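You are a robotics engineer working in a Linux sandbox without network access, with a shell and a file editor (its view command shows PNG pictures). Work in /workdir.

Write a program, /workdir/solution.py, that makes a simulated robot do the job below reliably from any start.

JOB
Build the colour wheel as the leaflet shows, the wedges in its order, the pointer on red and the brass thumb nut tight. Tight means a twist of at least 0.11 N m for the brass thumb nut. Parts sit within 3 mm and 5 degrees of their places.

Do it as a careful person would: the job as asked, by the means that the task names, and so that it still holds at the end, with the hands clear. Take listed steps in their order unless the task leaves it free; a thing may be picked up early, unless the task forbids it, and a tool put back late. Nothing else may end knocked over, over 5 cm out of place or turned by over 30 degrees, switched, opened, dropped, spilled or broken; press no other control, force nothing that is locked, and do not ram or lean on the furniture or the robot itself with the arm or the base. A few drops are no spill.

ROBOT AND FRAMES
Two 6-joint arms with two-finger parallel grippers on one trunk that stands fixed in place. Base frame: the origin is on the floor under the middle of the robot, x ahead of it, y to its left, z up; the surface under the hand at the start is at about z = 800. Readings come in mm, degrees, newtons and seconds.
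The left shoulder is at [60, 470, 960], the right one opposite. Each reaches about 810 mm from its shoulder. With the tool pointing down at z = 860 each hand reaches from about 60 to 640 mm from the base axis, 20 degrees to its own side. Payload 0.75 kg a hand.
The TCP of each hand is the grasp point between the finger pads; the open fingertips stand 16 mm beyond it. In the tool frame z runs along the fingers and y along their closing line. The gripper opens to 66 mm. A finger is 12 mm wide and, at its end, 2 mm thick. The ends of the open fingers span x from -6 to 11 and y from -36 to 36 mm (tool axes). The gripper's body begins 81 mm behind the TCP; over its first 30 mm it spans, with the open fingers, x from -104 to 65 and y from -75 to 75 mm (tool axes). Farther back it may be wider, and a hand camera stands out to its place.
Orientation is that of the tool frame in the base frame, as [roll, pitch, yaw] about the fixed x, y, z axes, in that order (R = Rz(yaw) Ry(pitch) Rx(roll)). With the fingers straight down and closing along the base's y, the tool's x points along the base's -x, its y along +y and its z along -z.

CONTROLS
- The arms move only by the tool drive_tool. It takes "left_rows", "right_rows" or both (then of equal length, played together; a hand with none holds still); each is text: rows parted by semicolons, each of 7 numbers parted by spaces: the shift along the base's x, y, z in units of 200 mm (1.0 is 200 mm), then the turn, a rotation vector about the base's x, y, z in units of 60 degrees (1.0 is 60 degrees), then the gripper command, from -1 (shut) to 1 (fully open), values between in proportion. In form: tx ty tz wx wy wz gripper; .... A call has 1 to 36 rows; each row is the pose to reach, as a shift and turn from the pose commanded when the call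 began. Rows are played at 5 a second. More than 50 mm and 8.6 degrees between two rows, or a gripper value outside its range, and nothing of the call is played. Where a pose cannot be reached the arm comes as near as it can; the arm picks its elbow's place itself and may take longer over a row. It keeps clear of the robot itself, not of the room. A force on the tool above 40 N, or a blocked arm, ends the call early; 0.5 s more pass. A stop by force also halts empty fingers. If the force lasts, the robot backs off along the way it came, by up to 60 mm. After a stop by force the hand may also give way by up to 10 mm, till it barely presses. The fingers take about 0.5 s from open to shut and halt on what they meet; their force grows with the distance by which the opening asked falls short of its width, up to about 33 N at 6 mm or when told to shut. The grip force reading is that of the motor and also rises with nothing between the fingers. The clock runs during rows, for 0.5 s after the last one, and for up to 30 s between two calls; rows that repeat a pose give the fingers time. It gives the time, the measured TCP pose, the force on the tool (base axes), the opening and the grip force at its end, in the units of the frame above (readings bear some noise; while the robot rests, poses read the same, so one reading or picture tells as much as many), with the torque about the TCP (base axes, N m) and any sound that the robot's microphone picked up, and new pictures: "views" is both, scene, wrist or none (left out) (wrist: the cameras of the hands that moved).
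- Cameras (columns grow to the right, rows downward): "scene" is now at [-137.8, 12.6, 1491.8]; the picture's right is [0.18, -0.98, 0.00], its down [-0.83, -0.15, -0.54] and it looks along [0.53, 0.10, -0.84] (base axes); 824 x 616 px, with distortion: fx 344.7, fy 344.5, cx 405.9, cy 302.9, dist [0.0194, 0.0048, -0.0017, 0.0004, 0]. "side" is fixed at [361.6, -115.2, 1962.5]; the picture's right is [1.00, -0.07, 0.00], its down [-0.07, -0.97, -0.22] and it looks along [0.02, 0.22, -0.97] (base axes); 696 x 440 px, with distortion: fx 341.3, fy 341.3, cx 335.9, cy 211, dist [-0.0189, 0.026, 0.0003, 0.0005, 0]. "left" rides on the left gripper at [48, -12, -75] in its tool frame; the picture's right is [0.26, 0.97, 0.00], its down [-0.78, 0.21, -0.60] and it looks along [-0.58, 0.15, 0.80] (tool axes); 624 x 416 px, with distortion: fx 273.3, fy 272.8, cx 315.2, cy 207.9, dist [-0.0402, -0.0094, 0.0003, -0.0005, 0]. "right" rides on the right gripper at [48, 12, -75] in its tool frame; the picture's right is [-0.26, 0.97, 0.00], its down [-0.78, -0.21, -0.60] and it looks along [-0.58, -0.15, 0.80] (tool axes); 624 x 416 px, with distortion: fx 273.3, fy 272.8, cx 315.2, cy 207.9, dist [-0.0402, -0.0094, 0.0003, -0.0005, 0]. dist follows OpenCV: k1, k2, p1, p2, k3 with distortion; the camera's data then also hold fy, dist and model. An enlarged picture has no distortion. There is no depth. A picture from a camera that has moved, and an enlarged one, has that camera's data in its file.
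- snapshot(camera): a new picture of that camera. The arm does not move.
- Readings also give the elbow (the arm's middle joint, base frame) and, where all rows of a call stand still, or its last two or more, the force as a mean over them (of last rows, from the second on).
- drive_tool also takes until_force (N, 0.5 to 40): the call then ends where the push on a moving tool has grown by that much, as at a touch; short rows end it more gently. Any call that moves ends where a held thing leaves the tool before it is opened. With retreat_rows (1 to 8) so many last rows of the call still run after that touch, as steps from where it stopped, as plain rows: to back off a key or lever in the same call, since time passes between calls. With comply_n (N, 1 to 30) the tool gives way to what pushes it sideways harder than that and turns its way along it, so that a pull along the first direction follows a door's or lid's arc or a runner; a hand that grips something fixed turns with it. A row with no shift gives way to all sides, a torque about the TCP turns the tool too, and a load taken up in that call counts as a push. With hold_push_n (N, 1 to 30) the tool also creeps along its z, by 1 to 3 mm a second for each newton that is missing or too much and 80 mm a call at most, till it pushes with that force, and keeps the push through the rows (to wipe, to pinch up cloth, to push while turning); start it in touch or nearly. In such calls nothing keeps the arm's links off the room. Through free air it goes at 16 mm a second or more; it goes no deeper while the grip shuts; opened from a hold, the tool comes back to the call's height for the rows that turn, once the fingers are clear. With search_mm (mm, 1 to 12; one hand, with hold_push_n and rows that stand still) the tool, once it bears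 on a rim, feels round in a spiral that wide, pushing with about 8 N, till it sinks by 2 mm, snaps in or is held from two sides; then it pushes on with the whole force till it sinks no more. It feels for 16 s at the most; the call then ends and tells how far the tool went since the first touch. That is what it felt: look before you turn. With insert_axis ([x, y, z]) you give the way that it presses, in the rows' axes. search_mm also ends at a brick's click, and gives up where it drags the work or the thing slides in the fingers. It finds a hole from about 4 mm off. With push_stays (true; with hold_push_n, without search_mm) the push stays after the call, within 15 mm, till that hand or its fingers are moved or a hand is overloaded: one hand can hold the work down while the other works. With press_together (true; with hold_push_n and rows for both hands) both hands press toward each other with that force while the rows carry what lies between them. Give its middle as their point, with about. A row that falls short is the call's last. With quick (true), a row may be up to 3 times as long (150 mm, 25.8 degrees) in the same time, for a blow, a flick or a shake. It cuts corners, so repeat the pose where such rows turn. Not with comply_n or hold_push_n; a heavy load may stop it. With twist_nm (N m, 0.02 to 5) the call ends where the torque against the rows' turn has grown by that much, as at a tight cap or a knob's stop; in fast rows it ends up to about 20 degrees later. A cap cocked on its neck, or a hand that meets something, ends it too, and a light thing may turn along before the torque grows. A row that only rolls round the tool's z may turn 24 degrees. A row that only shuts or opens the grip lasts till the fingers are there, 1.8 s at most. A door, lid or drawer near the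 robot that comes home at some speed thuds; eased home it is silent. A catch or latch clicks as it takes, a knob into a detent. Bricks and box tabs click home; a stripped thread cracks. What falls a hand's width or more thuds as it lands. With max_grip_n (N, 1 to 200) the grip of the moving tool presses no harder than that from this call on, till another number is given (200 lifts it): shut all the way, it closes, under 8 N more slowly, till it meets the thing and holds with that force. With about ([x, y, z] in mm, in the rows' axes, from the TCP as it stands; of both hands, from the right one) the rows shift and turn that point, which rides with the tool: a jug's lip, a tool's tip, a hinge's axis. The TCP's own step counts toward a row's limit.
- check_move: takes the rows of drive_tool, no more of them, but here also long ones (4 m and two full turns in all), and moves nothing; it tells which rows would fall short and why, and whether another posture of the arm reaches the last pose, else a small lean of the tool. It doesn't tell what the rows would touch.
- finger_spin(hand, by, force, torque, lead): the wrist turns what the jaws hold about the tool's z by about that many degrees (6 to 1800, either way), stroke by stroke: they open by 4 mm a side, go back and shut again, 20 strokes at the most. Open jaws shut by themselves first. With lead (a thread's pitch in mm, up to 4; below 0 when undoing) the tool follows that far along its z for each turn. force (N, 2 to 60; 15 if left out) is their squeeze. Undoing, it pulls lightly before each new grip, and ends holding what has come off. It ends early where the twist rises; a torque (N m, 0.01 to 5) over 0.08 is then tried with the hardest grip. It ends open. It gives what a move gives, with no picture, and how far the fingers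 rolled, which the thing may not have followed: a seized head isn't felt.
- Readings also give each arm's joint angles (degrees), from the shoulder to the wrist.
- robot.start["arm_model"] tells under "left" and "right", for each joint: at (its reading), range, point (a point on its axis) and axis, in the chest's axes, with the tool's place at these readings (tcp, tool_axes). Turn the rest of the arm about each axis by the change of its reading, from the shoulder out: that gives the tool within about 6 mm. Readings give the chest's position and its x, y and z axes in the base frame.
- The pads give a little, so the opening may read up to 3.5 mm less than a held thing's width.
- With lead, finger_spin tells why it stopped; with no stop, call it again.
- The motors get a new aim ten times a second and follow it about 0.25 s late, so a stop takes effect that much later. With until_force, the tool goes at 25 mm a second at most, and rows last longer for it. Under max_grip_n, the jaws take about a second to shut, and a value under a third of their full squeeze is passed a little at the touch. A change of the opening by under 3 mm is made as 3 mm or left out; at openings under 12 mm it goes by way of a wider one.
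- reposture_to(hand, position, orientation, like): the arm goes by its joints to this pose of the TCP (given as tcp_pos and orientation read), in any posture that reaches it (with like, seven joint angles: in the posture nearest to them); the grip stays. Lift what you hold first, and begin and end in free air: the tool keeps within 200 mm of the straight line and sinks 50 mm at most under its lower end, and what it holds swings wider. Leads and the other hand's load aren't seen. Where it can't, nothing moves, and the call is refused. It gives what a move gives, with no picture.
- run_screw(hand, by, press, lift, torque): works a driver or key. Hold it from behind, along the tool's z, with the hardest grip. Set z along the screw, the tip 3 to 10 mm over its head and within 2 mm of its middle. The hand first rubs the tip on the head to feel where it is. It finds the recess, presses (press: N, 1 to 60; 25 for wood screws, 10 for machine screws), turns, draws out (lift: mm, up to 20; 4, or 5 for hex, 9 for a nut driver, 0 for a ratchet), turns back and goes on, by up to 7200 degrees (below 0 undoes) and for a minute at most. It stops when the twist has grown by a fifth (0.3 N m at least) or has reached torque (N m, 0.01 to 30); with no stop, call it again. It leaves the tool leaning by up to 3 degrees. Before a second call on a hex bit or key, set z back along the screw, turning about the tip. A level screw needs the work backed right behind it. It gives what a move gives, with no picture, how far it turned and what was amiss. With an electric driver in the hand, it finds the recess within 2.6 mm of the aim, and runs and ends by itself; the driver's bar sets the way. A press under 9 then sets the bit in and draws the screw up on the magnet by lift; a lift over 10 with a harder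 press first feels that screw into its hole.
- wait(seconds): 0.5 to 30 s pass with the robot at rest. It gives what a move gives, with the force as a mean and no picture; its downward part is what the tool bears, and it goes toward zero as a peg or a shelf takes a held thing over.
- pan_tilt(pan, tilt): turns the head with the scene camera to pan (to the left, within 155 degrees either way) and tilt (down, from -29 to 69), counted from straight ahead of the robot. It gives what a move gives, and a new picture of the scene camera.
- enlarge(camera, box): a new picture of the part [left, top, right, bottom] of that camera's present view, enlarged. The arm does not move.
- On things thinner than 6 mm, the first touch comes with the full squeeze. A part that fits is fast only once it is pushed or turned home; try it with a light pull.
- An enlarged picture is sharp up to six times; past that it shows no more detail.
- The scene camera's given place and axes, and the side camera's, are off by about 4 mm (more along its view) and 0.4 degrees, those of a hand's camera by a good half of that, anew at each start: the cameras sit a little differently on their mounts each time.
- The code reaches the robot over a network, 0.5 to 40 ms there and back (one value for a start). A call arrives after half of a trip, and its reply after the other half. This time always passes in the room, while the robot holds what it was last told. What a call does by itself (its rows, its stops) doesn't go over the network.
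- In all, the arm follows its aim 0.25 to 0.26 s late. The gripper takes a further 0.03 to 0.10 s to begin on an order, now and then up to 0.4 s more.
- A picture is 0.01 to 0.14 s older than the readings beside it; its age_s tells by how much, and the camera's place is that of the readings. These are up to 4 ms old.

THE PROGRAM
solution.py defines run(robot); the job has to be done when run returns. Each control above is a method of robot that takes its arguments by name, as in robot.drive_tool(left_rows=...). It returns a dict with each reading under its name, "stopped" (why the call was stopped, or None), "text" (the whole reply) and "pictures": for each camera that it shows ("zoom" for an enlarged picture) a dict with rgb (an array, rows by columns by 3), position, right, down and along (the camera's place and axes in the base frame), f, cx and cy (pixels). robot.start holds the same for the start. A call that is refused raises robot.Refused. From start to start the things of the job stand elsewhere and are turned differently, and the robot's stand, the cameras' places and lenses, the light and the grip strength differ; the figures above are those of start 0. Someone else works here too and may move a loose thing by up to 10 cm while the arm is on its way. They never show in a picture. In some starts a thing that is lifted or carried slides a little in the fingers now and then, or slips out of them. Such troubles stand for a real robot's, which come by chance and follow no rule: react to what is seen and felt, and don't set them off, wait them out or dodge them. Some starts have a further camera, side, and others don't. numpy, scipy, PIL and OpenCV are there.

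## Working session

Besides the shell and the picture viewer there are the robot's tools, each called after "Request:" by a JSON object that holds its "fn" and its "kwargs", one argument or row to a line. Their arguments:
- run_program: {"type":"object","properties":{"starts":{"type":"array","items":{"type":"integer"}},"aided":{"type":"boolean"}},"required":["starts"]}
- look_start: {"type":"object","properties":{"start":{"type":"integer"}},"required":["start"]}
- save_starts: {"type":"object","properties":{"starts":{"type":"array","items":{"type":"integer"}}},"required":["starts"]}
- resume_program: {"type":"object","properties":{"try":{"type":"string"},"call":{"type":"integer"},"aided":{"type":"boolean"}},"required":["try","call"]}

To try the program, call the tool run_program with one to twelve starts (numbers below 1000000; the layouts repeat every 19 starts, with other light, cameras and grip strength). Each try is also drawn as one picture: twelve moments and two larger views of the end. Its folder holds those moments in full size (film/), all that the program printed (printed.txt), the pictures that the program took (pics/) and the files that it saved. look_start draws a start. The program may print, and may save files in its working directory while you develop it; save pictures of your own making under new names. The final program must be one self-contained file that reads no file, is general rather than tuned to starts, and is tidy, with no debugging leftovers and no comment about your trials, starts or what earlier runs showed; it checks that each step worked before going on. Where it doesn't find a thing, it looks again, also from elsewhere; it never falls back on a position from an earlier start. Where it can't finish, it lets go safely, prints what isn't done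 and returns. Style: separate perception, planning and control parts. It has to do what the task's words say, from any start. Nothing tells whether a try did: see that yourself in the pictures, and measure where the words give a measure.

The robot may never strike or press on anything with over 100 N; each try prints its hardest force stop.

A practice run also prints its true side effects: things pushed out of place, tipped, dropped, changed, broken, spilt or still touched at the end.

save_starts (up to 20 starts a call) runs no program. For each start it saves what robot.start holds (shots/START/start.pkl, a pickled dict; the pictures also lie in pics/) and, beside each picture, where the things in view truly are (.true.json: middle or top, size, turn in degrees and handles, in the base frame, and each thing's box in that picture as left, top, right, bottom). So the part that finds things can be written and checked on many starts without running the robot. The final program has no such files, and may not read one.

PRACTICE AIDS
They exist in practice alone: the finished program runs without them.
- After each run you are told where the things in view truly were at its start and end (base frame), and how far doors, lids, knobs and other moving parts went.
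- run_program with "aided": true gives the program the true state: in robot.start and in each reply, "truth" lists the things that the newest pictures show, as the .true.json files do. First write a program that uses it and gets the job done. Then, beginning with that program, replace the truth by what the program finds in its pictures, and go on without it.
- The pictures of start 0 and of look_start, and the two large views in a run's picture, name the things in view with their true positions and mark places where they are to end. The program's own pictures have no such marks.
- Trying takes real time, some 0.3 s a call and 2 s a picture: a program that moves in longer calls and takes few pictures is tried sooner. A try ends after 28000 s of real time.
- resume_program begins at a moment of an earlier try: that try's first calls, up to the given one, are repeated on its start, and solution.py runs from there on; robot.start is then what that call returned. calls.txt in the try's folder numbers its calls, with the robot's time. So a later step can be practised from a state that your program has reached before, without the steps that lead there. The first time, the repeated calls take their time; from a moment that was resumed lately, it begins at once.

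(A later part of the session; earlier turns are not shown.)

```bash
cd /workdir/dev; sed -n 520,710p r_job.py
```

```text
    def stack(self, arm, step):
        """Lower the part on the post; where it binds, let it slide the rest of the way."""
        part = self.load
        self.lower_over_post(arm, step.entry, (POST_TOP, POST_SHOULDER))
        rest = POST_SHOULDER - ENGAGED - part.solid.lowest(part.seat)
        for height in np.linspace(rest, 0, int(rest / 10) + 2)[1:]:
            if self.press_to(arm, shift(0, 0, height) @ step.entry)[2] > 5.0:
                break
        self.let_go(arm, 9, POST_TOP - part.seat[2, 3] + 20)
        self.check_seat(arm, part)

    def check_seat(self, arm, part):
        """Look with the hand whether the part sits right; in doubt, inspect the whole wheel."""
        part.on_tray = part.seat if part.on_tray is None else part.on_tray
        view = arm.look()
        self.see_tray(arm, view)
        place = seen_on_tray(view, self.scene, part, self.scene.tray)
        if place is None:
            self.inspect()
        else:
            part.on_tray = place

    def align_pointer(self):
        """Turn the pointer toward red by shutting the fingers around its tip."""
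        if self.tight:
            arm = self.go_to_nut()
            self.loosen(arm)
            self.withdraw(arm, 30)
        self.inspected = False
        yaw = yaw_of(self.pointer.on_tray)
        wanted = turn_z(yaw - np.clip(yaw, -24, 24)) @ self.pointer.seat
        step = Planner(self.scene, self.arms, self.pointer).nudging(self.scene.tray @ wanted)
        if step.arm is None:
            raise Trouble("the pointer's tip is out of reach")
        arm = step.arm
        self.calibrate(arm)
        self.travel(arm, step.take @ shift(0, 0, -36))
        self.see_tray(arm, arm.look())
        arm.line(step.take, 4.0)
        arm.settle(step.take, 0.7, weights=(1, 1, 1, 0.4, 0.4, 0.4))
        arm.shut(10)
        arm.set_gap(26)
        self.withdraw(arm, 40)
        self.pointer.on_tray = wanted
        self.check_seat(arm, self.pointer)

    # --- moving the wheel ---------------------------------------------------

    def draw_near(self):
        """Bring the post within upright reach of an arm, if it stands too far off for that."""
        self.home = self.scene.tray
        arm = self.nearest_arm(self.home[:3, 3])
        goal = berth(self.scene, arm.kin)
        if np.linalg.norm((goal - self.home)[:3, 3]) > 12:
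            self.slide_wheel(arm, WEDGE_HEIGHT + 7.0, goal)

    def slide_wheel(self, arm, height, goal):
        """Take the wheel lightly by what is on its axis at that height, and slide it to the goal."""
        self.inspected = False
        start, end = apply(self.scene.tray, height * UP), apply(goal, height * UP)
        upright = max((upright_over(arm.kin, point, 0) for point in (start, end)), key=lean_of)
        take = make_pose(upright[:3, :3], start) @ shift(-PAD_X, 0, -TIP_Z)
        self.calibrate(arm)
        self.travel(arm, shift(40 * UP) @ take)
        arm.set_gap(42)
        self.see_tray(arm, arm.look())
        arm.line(take, 5.0)
        arm.settle(take, 1.2, 2)
        LOG("at", arm, take)
        arm.shut(7)
        self.scene.tray = shift(end - start) @ self.scene.tray
        arm.line(shift(end - start - 1.0 * UP) @ take, 4.0, free=False)
        LOG("at", arm, shift(end - start) @ take)
        arm.set_gap(42)
        self.withdraw(arm, 40)

    # --- the nut ------------------------------------------------------------

    def start_nut(self, arm, step):
        """Set the nut on the post and give it its first part of a turn."""
        self.lower_over_post(arm, step.entry, (POST_TOP,))
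        down = shift(0, 0, THREAD_LENGTH - 2.0) @ step.entry
        turning = [self.tool_for(down @ turn_z(-angle)) for angle in np.arange(0, step.sweep + 1, 7.5)]
        self.load, self.nut.on_tray = None, shift(0, 0, THREAD_LENGTH) @ self.nut.seat
        arm.follow(turning, 30.0, free=False)
        self.release_nut(arm)

    def nut_height(self):
        return self.nut.on_tray[2, 3] - self.nut.seat[2, 3]

    def nut_grasp(self, arm, wrist, pad_x):
        middle = self.scene.pose_of(self.nut)[:3, 3]
        depth = 2.6 + 2.4 * ramp(self.nut_height(), 2.5, 8.0)
        return upright_over(arm.kin, middle, wrist) @ shift(-pad_x, 0, depth - TIP_Z)

    def go_to_nut(self):
        """Bring the arm that can be the more upright there over the nut; gives that arm."""
        arm = min(self.arms, key=lambda arm: lean_of(self.nut_grasp(arm, 0, 0)) - 3 * (arm is self.busy))
        self.calibrate(arm)
        self.travel(arm, shift(26 * UP) @ self.nut_grasp(arm, -STROKE / 2, 0))
        arm.set_gap(38)
        self.see_tray(arm, arm.look())
        return arm

    def grip_nut(self, arm, wrist, pad_x, force):
        """Take the nut on the post, at that roll of the wrist and with its axis through the nut."""
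        arm.roll_to(wrist)
        self.keep_up_with_tray(arm)
        view = arm.look(self.scene.pose_of(self.nut)[:3, 3], 24)
        self.note_place(self.nut, seen_on_tray(view, self.scene, self.nut, self.scene.tray))
        if self.nut.on_tray is None:
            raise Trouble("the nut is not on the post")
        goal = self.nut_grasp(arm, wrist, pad_x)
        for _ in range(3):
            arm.line(shift(0.8 * UP) @ goal, 4.0)
            arm.settle(goal, 1.0, 4, weights=(1, 1, 0.9, 0.4, 0.4, 0.05))
            LOG("at", arm, goal)
            if abs((arm.tool - goal)[2, 3]) < 2.5:
                break
        arm.shut(force)
        if abs(arm.gap - 2 * NUT_RADIUS + 1) > 3:
            raise Trouble("the fingers missed the nut")

    def release_nut(self, arm):
        if arm.aim_known:
            arm.bear(-8.0)
        arm.set_gap(37)
        arm.rise(4.5)
        if not arm.aim_known:
            arm.rise(20)
            arm.regain_aim()

    def clear_of_pointer(self, arm):
        return lowest_finger(arm.tool, arm.gap) > self.pointer.solid.highest(self.scene.pose_of(self.pointer)) + 4.5

    def tighten(self):
        """Run the nut down stroke by stroke, with a light grip so that the base stays put."""
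        self.inspected = False
        arm, heights = self.go_to_nut(), []
        for _ in range(MOST_STROKES):
            self.grip_nut(arm, -STROKE / 2, 0.8, RUNNING_GRIP)
            arm.bear(-1.0 - 0.35 * lean_of(arm.tool))
            LOG("nut", arm, "start")
            if not self.clear_of_pointer(arm):
                self.release_nut(arm)
                continue
            resists = arm.wind(STROKE, 0.09)
            LOG("nut", arm, "end")
            self.release_nut(arm)
            heights.append(self.nut_height())
            stalls = len(heights) > 2 and heights[-3] - heights[-1] < 0.8
            if heights[-1] < 5.5 and (resists or stalls):
                self.tight = self.prove_tight(arm)
            elif resists and stalls:
                self.loosen(arm)
            if self.tight:
                break
        else:
            raise Trouble("the nut does not get tight")
        self.withdraw(arm, 30)
        if np.linalg.norm((self.scene.tray - self.home)[:3, 3]) > 40:
            self.slide_wheel(arm, self.nut.seat[2, 3] - 2.6, self.home)

    def prove_tight(self, arm):
        """With the hardest grip, turn on in small steps until the wrist bears the wanted twist."""
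        self.grip_nut(arm, -15, 2.5, 200)
        arm.bear(6.0)
        tight = False
        for _ in range(14):
            arm.roll(2.5, 8)
            tight = arm.twist() > TIGHT_READING
            if tight:
                break
        self.release_nut(arm)
        return tight

    def loosen(self, arm):
        self.grip_nut(arm, 60, 1.5, 200)
        arm.bear(6.0 * self.tight)
        self.tight = False
        arm.roll(-120, 10)
        self.release_nut(arm)
```

```bash
cd /workdir/dev; cat p_plan.py
```

```text
# =============================================================================
# Planning: grasps, places and routes
# =============================================================================

class Scene:
    """Where things are believed to be."""

    def __init__(self):
        self.parts = kit()
        self.tray = self.board = None

    def pose_of(self, part):
        return part.pose if part.on_tray is None else self.tray @ part.on_tray

    def obstacles(self, but=None):
        return [(TRAY, self.tray)] + [(part.solid, self.pose_of(part)) for part in self.parts
                                      if part is not but and self.pose_of(part) is not None]

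    def level_at(self, point):
        """Height of what a loose thing at that place would lie on."""
        solids = [(BOARD.hulls[0], self.board), (TRAY.hulls[0], self.tray)]
        solids += [(part.solid.hulls[0], self.pose_of(part)) for part in self.parts
                   if part.on_tray is not None]
        return max([TABLE_Z] + [apply(pose, hull.corners)[:, 2].max() for hull, pose in solids
                                if hull.distance(apply(inverse(pose), [*point[:2], pose[2, 3]])) < 0])

    def off_board(self, points):
        """How far the points lie beside the board (below zero over it)."""
        return (np.abs(apply(inverse(self.board), points)[..., :2]) - BOARD_SIZE[:2] / 2).max(axis=-1)

    def over_tray(self, part):
        """Whether a part that is not in its place lies on the tray."""
        return bool(np.linalg.norm((part.pose - self.tray)[:2, 3]) < TRAY_APOTHEM)

    def wheel(self, covers=()):
        """The tray with all that has been put on it."""
        return Model([(None, TRAY, np.eye(4))] + [(part.name, part.solid, part.on_tray)
                     for part in self.parts if part.on_tray is not None], covers)


def clearance(tool, gap, obstacles):
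    """About how far the gripper stays from the obstacles."""
    fingers, least = finger_poses(tool, gap), np.inf
    corners = np.vstack([apply(finger, FINGER.corners) for finger in fingers])
    for solid, pose in obstacles:
        distance = np.linalg.norm(pose[:2, 3] - tool[:2, 3]) - solid.radius
        if distance < 220:
            least = min(least, BODY.distance(apply(inverse(tool) @ pose, solid.corners)).min() - 4)
        if distance < 90:
            least = min(least, solid.distance(apply(inverse(pose), corners)).min(),
                        *(FINGER.distance(apply(inverse(finger) @ pose, solid.probes)).min()
                          for finger in fingers))
    return min(least, apply(tool, BODY.corners)[:, 2].min() - BOARD_Z - 10)


def lowest_finger(tool, gap):
    return min(FINGER.lowest(finger) for finger in finger_poses(tool, gap))


class Grasp:
    """A way to hold a part: the tool's pose in the part's frame."""

    def __init__(self, solid, tool, width, cost=0.0):
        self.tool, self.width, self.cost = tool, width, cost
        self.firm = solid is not WEDGE or abs(tool[1, 1]) < 0.5


def grip_lines(solid):
    """Where a part can be pinched: middle, direction, width, deepest fingertip and cost."""
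    if solid is WEDGE:
        return [((0, 0, 4.5), heading(a), WEDGE_LENGTH, -1.5, 0.0) for a in (0, 180)] + [
            ((0, 0, 0), side * UP, WEDGE_HEIGHT, -np.inf, 2.0) for side in (1, -1)]
    if solid is POINTER:
        pinches = ((-23.5, 0, 18.0, 0.0), (0, 0, 30.0, 0.2), (0, 25, 30.0, 0.7),
                   (0, -25, 30.0, 0.7), (27, 0, 15.0, 1.5))
        return [((x, 0, 1.5), heading(a + aslant), width, -3.5, cost + 0.3 * (a > 0))
                for x, aslant, width, cost in pinches for a in (90, -90)]
    if solid is HUB:
        return [((0, 0, 4), heading(90), 2 * HUB_RADIUS, -3.0, 0.0)]
    return [((0, 0, -1.5), heading(90), 2 * NUT_RADIUS, -7.5, 0.0)]


def grasps_of(solid):
    """Each grip line, with the tool leant around it in steps."""
    grasps = []
    for middle, closing, width, deepest, cost in grip_lines(solid):
        along = -UP if abs(closing[2]) < 0.5 else heading(0)
        upright_tool = make_pose(np.column_stack([np.cross(closing, along), closing, along]), middle)
        for lean in np.arange(-180.0, 180.0, 5.0):
            pad_x = 2.5 if solid is NUT else PAD_X
            tool = upright_tool @ turn([0, lean, 0]) @ shift(-pad_x, 0, 6.0 - TIP_Z)
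            tool[2, 3] += max(deepest - lowest_finger(tool, width), 0.0)
            grasps.append(Grasp(solid, tool, width, cost))
    return grasps


def slant_grasps():
    """Grips on a wedge's slanting sides, which hold by friction alone and only serve to fetch it."""
    width = 2 * WEDGE_NARROW + WEDGE_LENGTH * np.tan(np.pi / 8)
    fingers = np.linspace(FINGER_TIP, FINGER_WAIST, 37).reshape(-1, 3)
    grasps = []
    for yaw, lean in itertools.product((0, 180), range(-45, 46, 5)):
        tool = turn_z(yaw) @ DOWN @ turn([0, lean, 0])
        tool[2, 3] = -1.5 - lowest_finger(tool, width)
        points = apply(tool, fingers)
        tool[0, 3] = 5.0 - points[points[:, 2] < WEDGE_HEIGHT / 2, 0].max()
        grasps.append(Grasp(WEDGE, tool, width, 6.0))
    return grasps


GRASPS = {solid: grasps_of(solid) for solid in (WEDGE, HUB, POINTER, NUT)}
GRASPS[WEDGE] += slant_grasps()
RIGHTS_ITSELF = {WEDGE: 45.0, HUB: 35.0, POINTER: 35.0, NUT: 60.0}
YAWS = np.array([turn_z(yaw) for yaw in range(0, 360, 15)])
ENTRY_PLAY = 4.0
REGRASP_COST = 2.0


def wedge_entry(tilt, outward=0.0, raised_by=0.0):
    """A wedge relative to its seat, with its wide end tilted up about the narrow one."""
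    edge = np.array([-WEDGE_LENGTH / 2, 0, -WEDGE_HEIGHT / 2])
    return shift(outward, 0, raised_by) @ turn_about(edge, [0, -tilt, 0])


def entries(part):
    """Poses, relative to its seat, in which a part can be put in, and their costs."""
    if part.solid is WEDGE:
        tilts, costs = (8, 4, 13, 18), (0.0, 0.8, 0.8, 3.0)
        return np.array([wedge_entry(tilt, ENTRY_PLAY) for tilt in tilts]), np.array(costs)
    poses = YAWS if part.round else np.eye(4)[None]
    return poses, np.zeros(len(poses))


def clockwise_room(possible):
    """From each of the YAWS, how far one can turn clockwise through the possible ones."""
    runs = np.cumprod([np.roll(possible, steps) for steps in range(14)], axis=0).sum(axis=0)
    return np.maximum(runs - 1, 0) * 360.0 / len(YAWS)


class Step:
    """One carry: which arm takes the part how, and where it puts it."""

    def __init__(self, cost=np.inf, **fields):
        self.cost = cost
        self.arm = self.grasp = self.take = self.gap = self.entry = self.sweep = self.spot = None
        self.__dict__.update(fields)

    def then(self, cost, **fields):
        return Step(**{**self.__dict__, **fields, "cost": self.cost + cost})


def cheapest(steps):
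    return min(steps, key=lambda step: step.cost, default=Step())


def by_cost(costs, count):
    """Indices of the lowest finite costs, in rising order."""
    order = np.argsort(costs, axis=None)[:count]
    return [np.unravel_index(i, costs.shape) for i in order if np.isfinite(costs.flat[i])]


class Planner:
    """Chooses how to get one part from where it is to its seat."""

    def __init__(self, scene, arms, part):
        self.scene, self.arms, self.part = scene, arms, part
        self.obstacles = scene.obstacles(but=part)
        self._seatings = {}

    def picking(self, arm, grasp, pose):
        """The best way for that arm to get that grasp on the part at that pose."""
        skews = np.array([0, 7, -7, 14, -14])
        pad = [0, 0, TIP_Z - 6]
        spins = YAWS if self.part.round else np.eye(4)[None]
        tools = pose @ spins[:, None] @ grasp.tool @ np.array([turn_about(pad, [s, 0, 0]) for s in skews])
        if lean_of(tools).min() > 52:
            return Step()
        costs = arm.kin.strain(tools) + (skews / 7) ** 2 + grasp.cost + self.repetition(tools)
        floor, best = self.part.solid.lowest(pose) + 1.2, Step()
        for index in by_cost(costs, 30):
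            for play, penalty in ((18, 0.0), (12, 0.4), (7, 1.5)):
                if costs[index] + penalty >= best.cost:
                    break
                gap = min(grasp.width + play, FULL_GAP)
                lift = max(floor - lowest_finger(tools[index], gap), 0.0)
                take = shift(lift * UP) @ tools[index]
                room = clearance(take, gap, self.obstacles)
                if lift < 5 and room > -2:
                    cost = (costs[index] + penalty + (lift / 2.5) ** 2 + 4 * ramp(room, 4, -2) ** 2
                            + self.stubbing(take, gap, pose))
                    best = cheapest([best, Step(cost, arm=arm, grasp=grasp, take=take, gap=gap)])
        return best

    def repetition(self, tools):
        """A cost for closing the fingers as in an earlier take that came to nothing."""
        return sum(3.0 * ramp(np.abs(tools[..., :3, 1] @ take[:3, 1]), 0.93, 0.99)
                   * ramp(np.linalg.norm(tools[..., :3, 3] - take[:3, 3], axis=-1), 30, 15)
                   for take in self.part.takes)

    def stubbing(self, tool, gap, pose):
        """A cost for fingertips that may meet the board's edge, or whatever lies beside it."""
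        level, off = self.part.solid.lowest(pose), self.scene.off_board(pose[:3, 3])
        if off > 0 or (off > -40 and tilt_of(pose) > 4):
            level = np.clip(BOARD_Z, level + 2, level + BOARD_SIZE[2])
        tips = np.vstack([apply(finger, FINGER_TIP) for finger in finger_poses(tool, gap)])
        off, height = self.scene.off_board(tips), tips[:, 2] - level
        return 4.0 * max((ramp(off, 8, -2) * ramp(height, 0.5, -4)).max(),
                         (ramp(off, 11, 26) * ramp(height, 10, -2)).max())

    def seating(self, arm, grasp):
        """The best way to put the part on its seat with that grasp."""
        if not grasp.firm:
            return Step()
        if (arm, grasp) not in self._seatings:
            poses, costs = entries(self.part)
            tools = self.scene.tray @ self.part.seat @ poses @ grasp.tool
            costs = costs + arm.kin.strain(tools)
            sweeps = np.zeros(len(costs))
            if self.part.solid is NUT:
                sweeps = clockwise_room(np.isfinite(costs))
                costs = costs * 0.3 + (lean_of(tools) / 20) ** 2 + 6 * ramp(sweeps, 150, 0) ** 2
            clear = (Step(costs[index], entry=poses[index], sweep=sweeps[index])
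                     for index in by_cost(costs, 12)
                     if clearance(tools[index], grasp.width + 8, self.obstacles) > 0.5)
            self._seatings[arm, grasp] = next(clear, Step())
        return self._seatings[arm, grasp]

    def spots(self):
        """Level poses on the free stretches of the board, by place and by yaw."""
        solid, spots = self.part.solid, []
        size = 25.0 if solid is POINTER else solid.radius
        for x, y in itertools.product(np.arange(-80, 81, 20), np.arange(-360, 361, 20)):
            place = apply(self.scene.board, [x, y, BOARD_SIZE[2] / 2 - solid.lowest(np.eye(4))])
            if all(other.distance(apply(inverse(pose), [[*place[:2], pose[2, 3]]]))[0] > 0.7 * size + 6
                   for other, pose in self.obstacles):
                spots.append(shift(place) @ YAWS)
        return np.array(spots)

    def onward(self, spots):
        """For each spot, the cost of taking the part from there to its seat, and by what grasp."""
        costs, ways = np.full(spots.shape[:2], np.inf), np.empty(spots.shape[:2], object)
        for arm, grasp in itertools.product(self.arms, GRASPS[self.part.solid]):
            if lean_of(grasp.tool) < 46 and np.isfinite(self.seating(arm, grasp).cost):
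                cost = arm.kin.strain(spots @ grasp.tool) + grasp.cost + self.seating(arm, grasp).cost
                if self.part.round:
                    cost[:] = cost.min(axis=1, keepdims=True)
                ways[cost < costs] = Step(arm=arm, grasp=grasp)
                costs = np.minimum(costs, cost)
        return costs, ways

    def releases(self, grasp):
        """Attitudes in which to let go of the part on the board, and their costs."""
        lean, limit = lean_of(grasp.tool), RIGHTS_ITSELF[self.part.solid]
        for tilt in (0, 15, 30, 45, 60, 90, 120):
            if 0 <= lean - tilt < 50:
                attitude = turn(tilt * unit(np.cross(grasp.tool[:3, 2], -UP)))
                rise = self.part.solid.lowest(np.eye(4)) - self.part.solid.lowest(attitude)
                yield shift(rise * UP) @ attitude, (tilt / 25) ** 2 + 8.0 * (tilt > limit)

    def by_the_board(self, holds, ceiling):
        """The best way to set the part down, to be taken again by a better grasp."""
        spots = self.spots()
        if not len(spots):
            return Step()
        onward, ways = self.onward(spots)
        onward = np.minimum(onward, 30.0) + REGRASP_COST * (1 + self.part.set_downs)
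        options = []
        for hold in sorted(holds, key=lambda hold: hold.cost)[:40]:
            for release, cost in self.releases(hold.grasp):
                if hold.cost + cost + onward.min() < ceiling:
                    costs = cost + onward + hold.arm.kin.strain(spots @ (release @ hold.grasp.tool))
                    options += [(hold.then(costs[index], spot=spots[index] @ release), index)
                                for index in by_cost(costs, 60)]
        best = Step(ceiling)
        for step, index in sorted(options, key=lambda option: option[0].cost)[:400]:
            if step.cost >= best.cost:
                break
            if self.has_room(step.spot, step.grasp):
                way = ways[index]
                crowded = way and not self.part.round and not self.has_room(spots[index], way.grasp)
                best = cheapest([best, step.then(6.0 if crowded else 0.0)])
        return best if best.arm else Step()

    def has_room(self, pose, grasp):
        points = apply(pose, self.part.solid.probes)
        return (all(solid.distance(apply(inverse(other), points)).min() > 8
                    for solid, other in self.obstacles)
                and clearance(pose @ grasp.tool, grasp.width + 16, self.obstacles) > 5)

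    def finish(self, holds):
        """Straight to the seat if that is easy, else by way of the board."""
        seatings = [self.seating(hold.arm, hold.grasp) for hold in holds]
        direct = cheapest(hold.then(seating.cost, entry=seating.entry, sweep=seating.sweep)
                          for hold, seating in zip(holds, seatings))
        if direct.cost < REGRASP_COST + 1.0:
            return direct
        return cheapest([direct, self.by_the_board(holds, direct.cost)])

    def free_spot(self, arm):
        """A place on the board that is near the tool and well away from everything."""
        places = [apply(self.scene.board, [x, y, 0]) for x in range(-40, 61, 20) for y in range(-360, 361, 20)]

        def cost(place):
            room = min(np.linalg.norm(pose[:2, 3] - place[:2]) - solid.radius for solid, pose in self.obstacles)
            lean = lean_of(arm.kin.within_reach(shift(place + 40 * UP) @ DOWN))
            return np.linalg.norm(place - arm.tool[:3, 3]) / 10 + lean + 3 * max(60 - room, 0)
        return min(places, key=cost)

    def nudging(self, pose):
        """The best way to shut the fingers around the pointer's tip, when it is at that pose."""
        steps = []
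        for arm, yaw, lean in itertools.product(self.arms, (0, 180), range(-40, 41, 5)):
            tool = pose @ shift(44, 0, 0) @ turn_z(yaw) @ DOWN @ turn([0, lean, 0]) @ shift(-PAD_X, 0, 3 - TIP_Z)
            if clearance(tool, 50, self.obstacles) > 2:
                steps.append(Step(float(arm.kin.strain(tool)), arm=arm, take=tool))
        best = cheapest(steps)
        return best if np.isfinite(best.cost) else Step()

    def from_rest(self):
        holds = [self.picking(arm, grasp, self.part.pose)
                 for arm in self.arms for grasp in GRASPS[self.part.solid]]
        return self.finish([hold for hold in holds if hold.arm])

    def from_hand(self, arm, grasp):
        return self.finish([Step(0.0, arm=arm, grasp=grasp)])


def route(kin, start, goal, load, obstacles):
    """Poses from start to goal that carry the load's points low, but over all in the way."""
    first, last = kin.solve(kin.as_read(np.array([start, goal])))
    count = int(max(np.linalg.norm(goal[:3, 3] - start[:3, 3]) / 8, np.abs(last - first).max() / 3)) + 2
    path = [make_pose(kin.truly(kin.forward(first + share * (last - first)))[:3, :3],
                      start[:3, 3] + share * (goal[:3, 3] - start[:3, 3]))
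            for share in np.linspace(0, 1, count)]
    points = np.array([apply(pose, load) for pose in path])
    floor = np.full(points.shape[:2], BOARD_Z + 32.0)
    for solid, pose in obstacles:
        for hull in solid.hulls:
            corners = apply(pose, hull.corners)
            middle = corners[:, :2].mean(axis=0)
            radius = np.linalg.norm(corners[:, :2] - middle, axis=1).max()
            over = np.linalg.norm(points[..., :2] - middle, axis=-1) < radius + 18
            floor[over] = np.maximum(floor[over], corners[:, 2].max() + 11)
    lifts = np.maximum((floor - points[..., 2]).max(axis=1), 0.0)
    steps = np.arange(count)
    lifts = (lifts[None] - 6.0 * np.abs(steps[:, None] - steps[None])).max(axis=1)
    lifted = [kin.within_reach(shift(lift * UP) @ pose, 8.0) for lift, pose in zip(lifts, path)]
    return lifted + [goal]


def berth(scene, kin):
    """Where to slide the tray, a short way, so that this arm can stand upright over the post."""
    toward = unit((kin.shoulder - scene.tray[:3, 3]) * [1, 1, 0])
    loose = [apply(part.pose, part.solid.probes) for part in scene.parts
             if part.on_tray is None and part.pose is not None]
    tray = scene.tray
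    for _ in range(8):
        nearer = shift(5.0 * toward) @ tray
        if (lean_of(upright_over(kin, apply(tray, POST_TOP * UP), 0)) < 0.5
                or any(TRAY.distance(apply(inverse(nearer), points)).min() < 20 for points in loose)):
            break
        tray = nearer
    return tray


def upright_over(kin, point, wrist, spare=14.0):
    """The tool with its origin at a point, as upright as the arm can be there, at that wrist roll."""
    raised_tool = kin.within_reach(shift(point + 16 * UP) @ DOWN, spare)
    tool = make_pose(raised_tool[:3, :3], point)
    return tool @ turn_z(wrist - kin.solve(kin.as_read(tool))[5])
```

```bash
cd /workdir/dev; cat q_arm.py k_kin.py
```

```text
# =============================================================================
# Control: one arm
# =============================================================================

class Trouble(Exception):
    """A step did not go as planned."""


class Arm:
    """Moves one soft arm accurately, and looks through its camera."""

    LEAST_STEP = np.array([0.03, 0.03, 0.06, 0.10, 0.10, 0.15])
    SCATTER = np.array([0.07, 0.10, 0.15, 0.12, 0.12, 0.12])

    def __init__(self, robot, name):
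        self.robot, self.name = robot, name
        self.kin = Kinematics(robot.start["arm_model"][name],
                              np.array(robot.start["chest position"]))
        self.side = np.sign(self.kin.shoulder[1])
        self.note(robot.start)
        self.lens = View(robot.start["pictures"][name])
        self.mount = self.given_mount = inverse(self.read) @ self.lens.pose
        self.grip = 1.0
        self.lag_trim = np.zeros((2, 6))
        self.lose_aim()

    def note(self, reply):
        turned = Rotation.from_euler("xyz", reply[self.name + "_orientation"], degrees=True)
        self.read = make_pose(turned.as_matrix(), reply[self.name + "_tcp_pos"])
        self.gap = reply[self.name + "_finger_gap"]
        self.reply = reply

    @property
    def tool(self):
        return self.kin.truly(self.read)

    def look(self, around=None, radius=0.0):
        """A picture of the hand's camera; enlarged around a point, if one is given."""
        if around is None:
            picture = self.robot.snapshot(camera=self.name)["pictures"][self.name]
        else:
            points = around + radius * np.vstack([np.eye(3), -np.eye(3)])
            box = self.lens.box(apply(self.lens.pose @ inverse(self.tool @ self.mount), points))
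            picture = self.robot.enlarge(camera=self.name, box=box)["pictures"]["zoom"]
        view = View(picture)
        self.read = view.pose @ inverse(self.given_mount)
        self.place(view)
        return view

    def place(self, view):
        """Put a picture just taken where the camera is believed to be."""
        view.pose = self.tool @ self.mount
        view.covers = [(FINGER, pose) for pose in finger_poses(self.tool, self.gap)]

    def lag(self, angles):
        """How far each joint's aim has to be ahead of it, going backward and going forward."""
        _, shoulder, elbow = np.radians(angles[:3])
        reach = self.kin.upper * np.sin(shoulder) + self.kin.fore * np.sin(shoulder + elbow)
        return self.lag_trim + [[-0.13, -0.15 - 0.005 * reach, -0.8, -0.18, -0.22, -0.17],
                                [0.13, 0.4 - 0.0014 * reach, 0.1, 0.18, 0.18, 0.17]]

    def lose_aim(self):
        angles = self.kin.solve(self.read)
        self.aim, self.aim_known = self.kin.forward(angles + self.lag(angles).mean(axis=0)), False

    def regain_aim(self):
        """Give the motors an absolute aim, since rows only ever count from the last one."""
        self.lose_aim()
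        euler = Rotation.from_matrix(self.aim[:3, :3]).as_euler("xyz", degrees=True)
        self.note(self.robot.reposture_to(hand=self.name, position=self.aim[:3, 3].tolist(),
                                          orientation=euler.tolist()))
        self.aim_known = True

    def play(self, aims, turn_limit=8.4, **options):
        """Send aims as rows, in as many calls as they need."""
        rows, last = [], self.aim
        for aim in aims:
            move, rotvec = difference(aim, last)
            count = int(max(np.linalg.norm(move) / 48, np.linalg.norm(rotvec) / turn_limit)) + 1
            rows += [blend(last, aim, (i + 1) / count) for i in range(count)]
            last = aim
        for first in range(0, len(rows), 36):
            batch = rows[first:first + 36]
            text = ";".join(" ".join(f"{v:.6f}" for v in (*move / 200, *rotvec / 60, self.grip))
                            for move, rotvec in (difference(row, self.aim) for row in batch))
            self.note(self.robot.drive_tool(**{self.name + "_rows": text}, **options))
            self.aim = batch[-1]
            short = [key for key in self.reply if "out of reach" in key]
            if self.reply["stopped"] or short:
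                self.aim, self.aim_known = self.read, False
                raise Trouble(f"the {self.name} arm stopped early: {self.reply['stopped'] or short[0]}")

    def steer(self, targets, free=True):
        """Take the joints through these angles, each aimed ahead by its friction and its load."""
        start, aim = self.kin.solve(self.read), self.kin.solve(self.aim)
        at, way, aims, joints = start, np.full(6, -1), [], np.arange(6)
        for angles in targets:
            moves = np.abs(angles - at) > self.LEAST_STEP
            way = np.where(moves, angles > at, way)
            lag = self.lag(angles)[way, joints]
            if not aims:
                aims.append(np.where(moves, aim + 0.85 * (at + lag - aim), aim))
            at, aim = np.where(moves, angles, at), np.where(moves, angles + lag, aim)
            aims.append(aim)
        self.play([self.kin.forward(angles) for angles in aims + [aim]])
        if free and self.aim_known:
            miss = np.clip(at - self.kin.solve(self.read), -0.5, 0.5)
            self.lag_trim[way, joints] += 0.4 * miss * (way >= 0)
            self.lag_trim = np.clip(self.lag_trim, -6 * self.SCATTER, 6 * self.SCATTER)

    def follow(self, path, speed, free=True):
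        """Go along a path of poses at up to so many millimetres a row, easing in and out."""
        path = [self.tool, *path]
        spans = [max(np.linalg.norm(move), 4.5 * np.linalg.norm(rotvec), 1e-6)
                 for move, rotvec in map(difference, path[1:], path)]
        marks, done, poses = np.r_[0, np.cumsum(spans)], 0.0, []
        while done < marks[-1]:
            left = marks[-1] - done
            done = min(done + min(speed, 3.0 + done, 1.2 + 0.55 * left), marks[-1])
            i = min(np.searchsorted(marks, done, side="right"), len(spans)) - 1
            poses.append(blend(path[i], path[i + 1], (done - marks[i]) / spans[i]))
        self.steer(self.kin.solve(self.kin.as_read(np.array(poses))), free)

    def line(self, goal, speed=8.0, free=True):
        self.follow([goal], speed, free)

    def settle(self, goal, tolerance=0.7, tries=5, weights=(1.0, 1.0, 0.45, 0.7, 0.7, 1.1)):
        """Work the tool onto the goal with the fewest joints, since each moves only in jerks."""
        weights = np.array(weights)
        for _ in range(tries):
            error = weights * np.concatenate(difference(goal, self.tool))
            if np.linalg.norm(error) < 1.3 * tolerance and np.linalg.norm(error[:2]) < tolerance:
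                return
            angles = self.kin.solve(self.read)
            slopes = weights[:, None] * np.column_stack([np.concatenate(difference(
                self.kin.truly(self.kin.forward(angles + 0.1 * unit_step)), self.tool)) / 0.1
                for unit_step in np.eye(6)])
            noise = np.square(slopes * self.SCATTER).sum(axis=0)
            choices = []
            for used in np.array(list(itertools.product((0, 1), repeat=6))[1:]):
                step = np.linalg.solve((slopes * used).T @ (slopes * used) + 0.02 * np.eye(6),
                                       (slopes * used).T @ error)
                step *= np.abs(step) > self.LEAST_STEP
                if step.any():
                    choices.append((np.sum((error - slopes @ step) ** 2) + noise @ (step != 0), step))
            if not choices:
                return
            self.steer([angles + min(choices, key=lambda choice: choice[0])[1]])

    def bear(self, push):
        """Without moving, aim the shoulder so many mm beyond where the tool would start to sink."""
        angles = self.kin.solve(self.read)
        lag = self.lag(angles)
        aim = angles + lag.mean(axis=0)
        reach = np.linalg.norm((self.read[:3, 3] - self.kin.shoulder)[:2])
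        aim[1] = angles[1] + lag[1, 1] + np.degrees(push / reach)
        self.play([self.kin.forward(aim)])

    def set_gap(self, gap):
        self.grip = float(np.clip(2 * gap / FULL_GAP - 1, -1, 1))
        self.play([self.aim] * 2)

    def shut(self, force=200):
        self.grip = -1.0
        self.play([self.aim] * 2, max_grip_n=force)

    def rise(self, height):
        self.line(self.kin.within_reach(shift(height * UP) @ self.tool, 9.0))

    def roll(self, angle, step, **options):
        """Turn the wrist alone, so many degrees a row."""
        count = int(abs(angle) / step) + 1
        self.play([self.aim @ turn_z(angle * (i + 1) / count) for i in range(count)], 23.5, **options)

    def roll_to(self, wrist):
        self.roll(wrist - self.kin.solve(self.aim)[5], 23)

    def wind(self, angle, twist):
        """Roll until the twist has grown by so much; tells whether it has."""
        try:
            self.roll(angle, 20, twist_nm=twist)
        except Trouble:
            if "torque" not in str(self.reply["stopped"]):
                raise
            return True
        return False

    def twist(self):
        """The torque with which the wrist, at rest, presses clockwise."""
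        readings = []
        for _ in range(2):
            self.play([self.aim] * 2)
            readings.append(-self.read[:3, 2] @ self.reply[self.name + "_torque"])
        LOG("twist", self, readings)
        return np.mean(readings)


# =============================================================================
# Planning: what an arm can reach
# =============================================================================

DOWN = make_pose(np.diag([-1.0, 1.0, -1.0]))


def lean_of(tools):
    """How far the fingers are from pointing straight down."""
    return np.degrees(np.arccos(np.clip(-tools[..., 2, 2], -1.0, 1.0)))


class Kinematics:
    """One arm: waist, shoulder, elbow, forearm roll, wrist pitch and wrist roll.

    Angles are counted so that zero is the arm stretched straight up. The motors' readings
    miss the tool's true pose by an error that turns with the waist.
    """

    def __init__(self, model, chest):
        real = [i for i, axis in enumerate(model["axis"]) if np.any(axis)]
        points = np.array(model["point"], float)[real] + chest
        upper = points[2] - points[1]
        self.shoulder = points[1]
        self.upper = np.linalg.norm(upper)
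        self.fore = np.linalg.norm(points[4] - points[2])
        self.hand = np.linalg.norm(np.add(model["tcp"], chest) - points[4])
        mirror = np.sign(model["axis"][0][2])
        ahead = heading(mirror * model["at"][0])
        crank = np.degrees(np.arctan2(upper @ ahead, upper[2])) - model["at"][1]
        limits = (np.array(model["range"], float)[real].T * [mirror, 1, 1, mirror, 1, mirror]
                  + [0, crank, -crank, 0, 0, 0])
        self.low, self.high = limits.min(axis=0), limits.max(axis=0)
        self.low[4] = 12.0
        self.turn_error, self.shift_error = self.confirmed = np.eye(3), np.zeros(3)

    def forward(self, angles):
        pose = shift(self.shoulder)
        lengths = (0, self.upper, self.fore, 0, self.hand, 0)
        for angle, axis, length in zip(angles, (2, 1, 1, 2, 1, 2), lengths):
            pose = pose @ turn(np.eye(3)[axis] * angle) @ shift(0, 0, length)
        return pose

    def wrist(self, poses):
        return poses[..., :3, 3] - self.hand * poses[..., :3, 2] - self.shoulder

    def solve(self, poses):
        """Joint angles for poses as the motors read them, elbow up."""
        x, y, z = np.moveaxis(self.wrist(poses), -1, 0)
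        cosine = np.clip((x * x + y * y + z * z - self.upper ** 2 - self.fore ** 2)
                         / (2 * self.upper * self.fore), -1, 1)
        waist, elbow = np.arctan2(y, x), np.arccos(cosine)
        shoulder = (np.arctan2(np.hypot(x, y), z)
                    - np.arctan2(self.fore * np.sin(elbow), self.upper + self.fore * cosine))
        pitch = shoulder + elbow
        side = np.stack([-np.sin(waist), np.cos(waist), 0 * waist], axis=-1)
        along = np.stack([np.cos(waist) * np.sin(pitch), np.sin(waist) * np.sin(pitch),
                          np.cos(pitch)], axis=-1)
        r = np.stack([np.cross(side, along), side, along], axis=-2) @ poses[..., :3, :3]
        return np.degrees(np.stack(
            [waist, shoulder, elbow, np.arctan2(r[..., 1, 2], r[..., 0, 2]),
             np.arccos(np.clip(r[..., 2, 2], -1, 1)), np.arctan2(r[..., 2, 1], -r[..., 2, 0])], -1))

    def waist_axes(self, poses):
        ahead = unit((poses[..., :3, 3] - self.shoulder) * [1, 1, 0])
        return np.stack([ahead, np.cross(UP, ahead), UP + 0 * ahead], axis=-1)

    def offset(self, poses, axes, turn_error, shift_error):
        moved = np.array(poses)
        moved[..., :3, :3] = axes @ turn_error @ np.swapaxes(axes, -1, -2) @ poses[..., :3, :3]
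        moved[..., :3, 3] += axes @ shift_error
        return moved

    def as_read(self, poses):
        return self.offset(poses, self.waist_axes(poses), self.turn_error.T, -self.shift_error)

    def truly(self, read):
        pose = read
        for _ in range(3):
            pose = self.offset(read, self.waist_axes(pose), self.turn_error, self.shift_error)
        return pose

    def calibrate(self, read, pose):
        """Take it that the tool is at this pose when the motors read so."""
        axes = self.waist_axes(pose)
        self.turn_error = axes.T @ pose[:3, :3] @ read[:3, :3].T @ axes
        self.shift_error = axes.T @ (pose[:3, 3] - read[:3, 3])

    def is_plausible(self):
        """Whether the error is still of the size that the arm itself can have."""
        turn_error, shift_error = self.confirmed
        return (np.linalg.norm(self.shift_error - shift_error) < 24
                and np.linalg.norm(rotvec_of(self.turn_error @ turn_error.T)) < 10)

    def confirm(self):
        self.confirmed = self.turn_error, self.shift_error

    def revert(self):
        self.turn_error, self.shift_error = self.confirmed

    def spare_reach(self, poses):
        return self.upper + self.fore - np.linalg.norm(self.wrist(self.as_read(poses)), axis=-1)

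    def strain(self, poses):
        """A cost for working at these poses: infinite where the arm cannot."""
        spare, lean = self.spare_reach(poses), lean_of(poses)
        angles = self.solve(self.as_read(poses))
        room = np.minimum(angles - self.low, self.high - angles).min(axis=-1)
        cost = (lean / 30) ** 2 + 1.5 * ramp(spare, 35, 10) ** 2 + ramp(room, 25, 6) ** 2
        return np.where((spare > 10) & (room > 6) & (lean < 52), cost, np.inf)

    def within_reach(self, pose, spare=12.0):
        """The pose, leant back toward the shoulder as far as the arm needs."""
        axis = self.waist_axes(pose)[:, 1]
        for lean in np.arange(0.0, 60.0, 0.5):
            leant = turn_about(pose[:3, 3], -lean * axis) @ pose
            if self.spare_reach(leant) >= spare:
                break
        return leant
```

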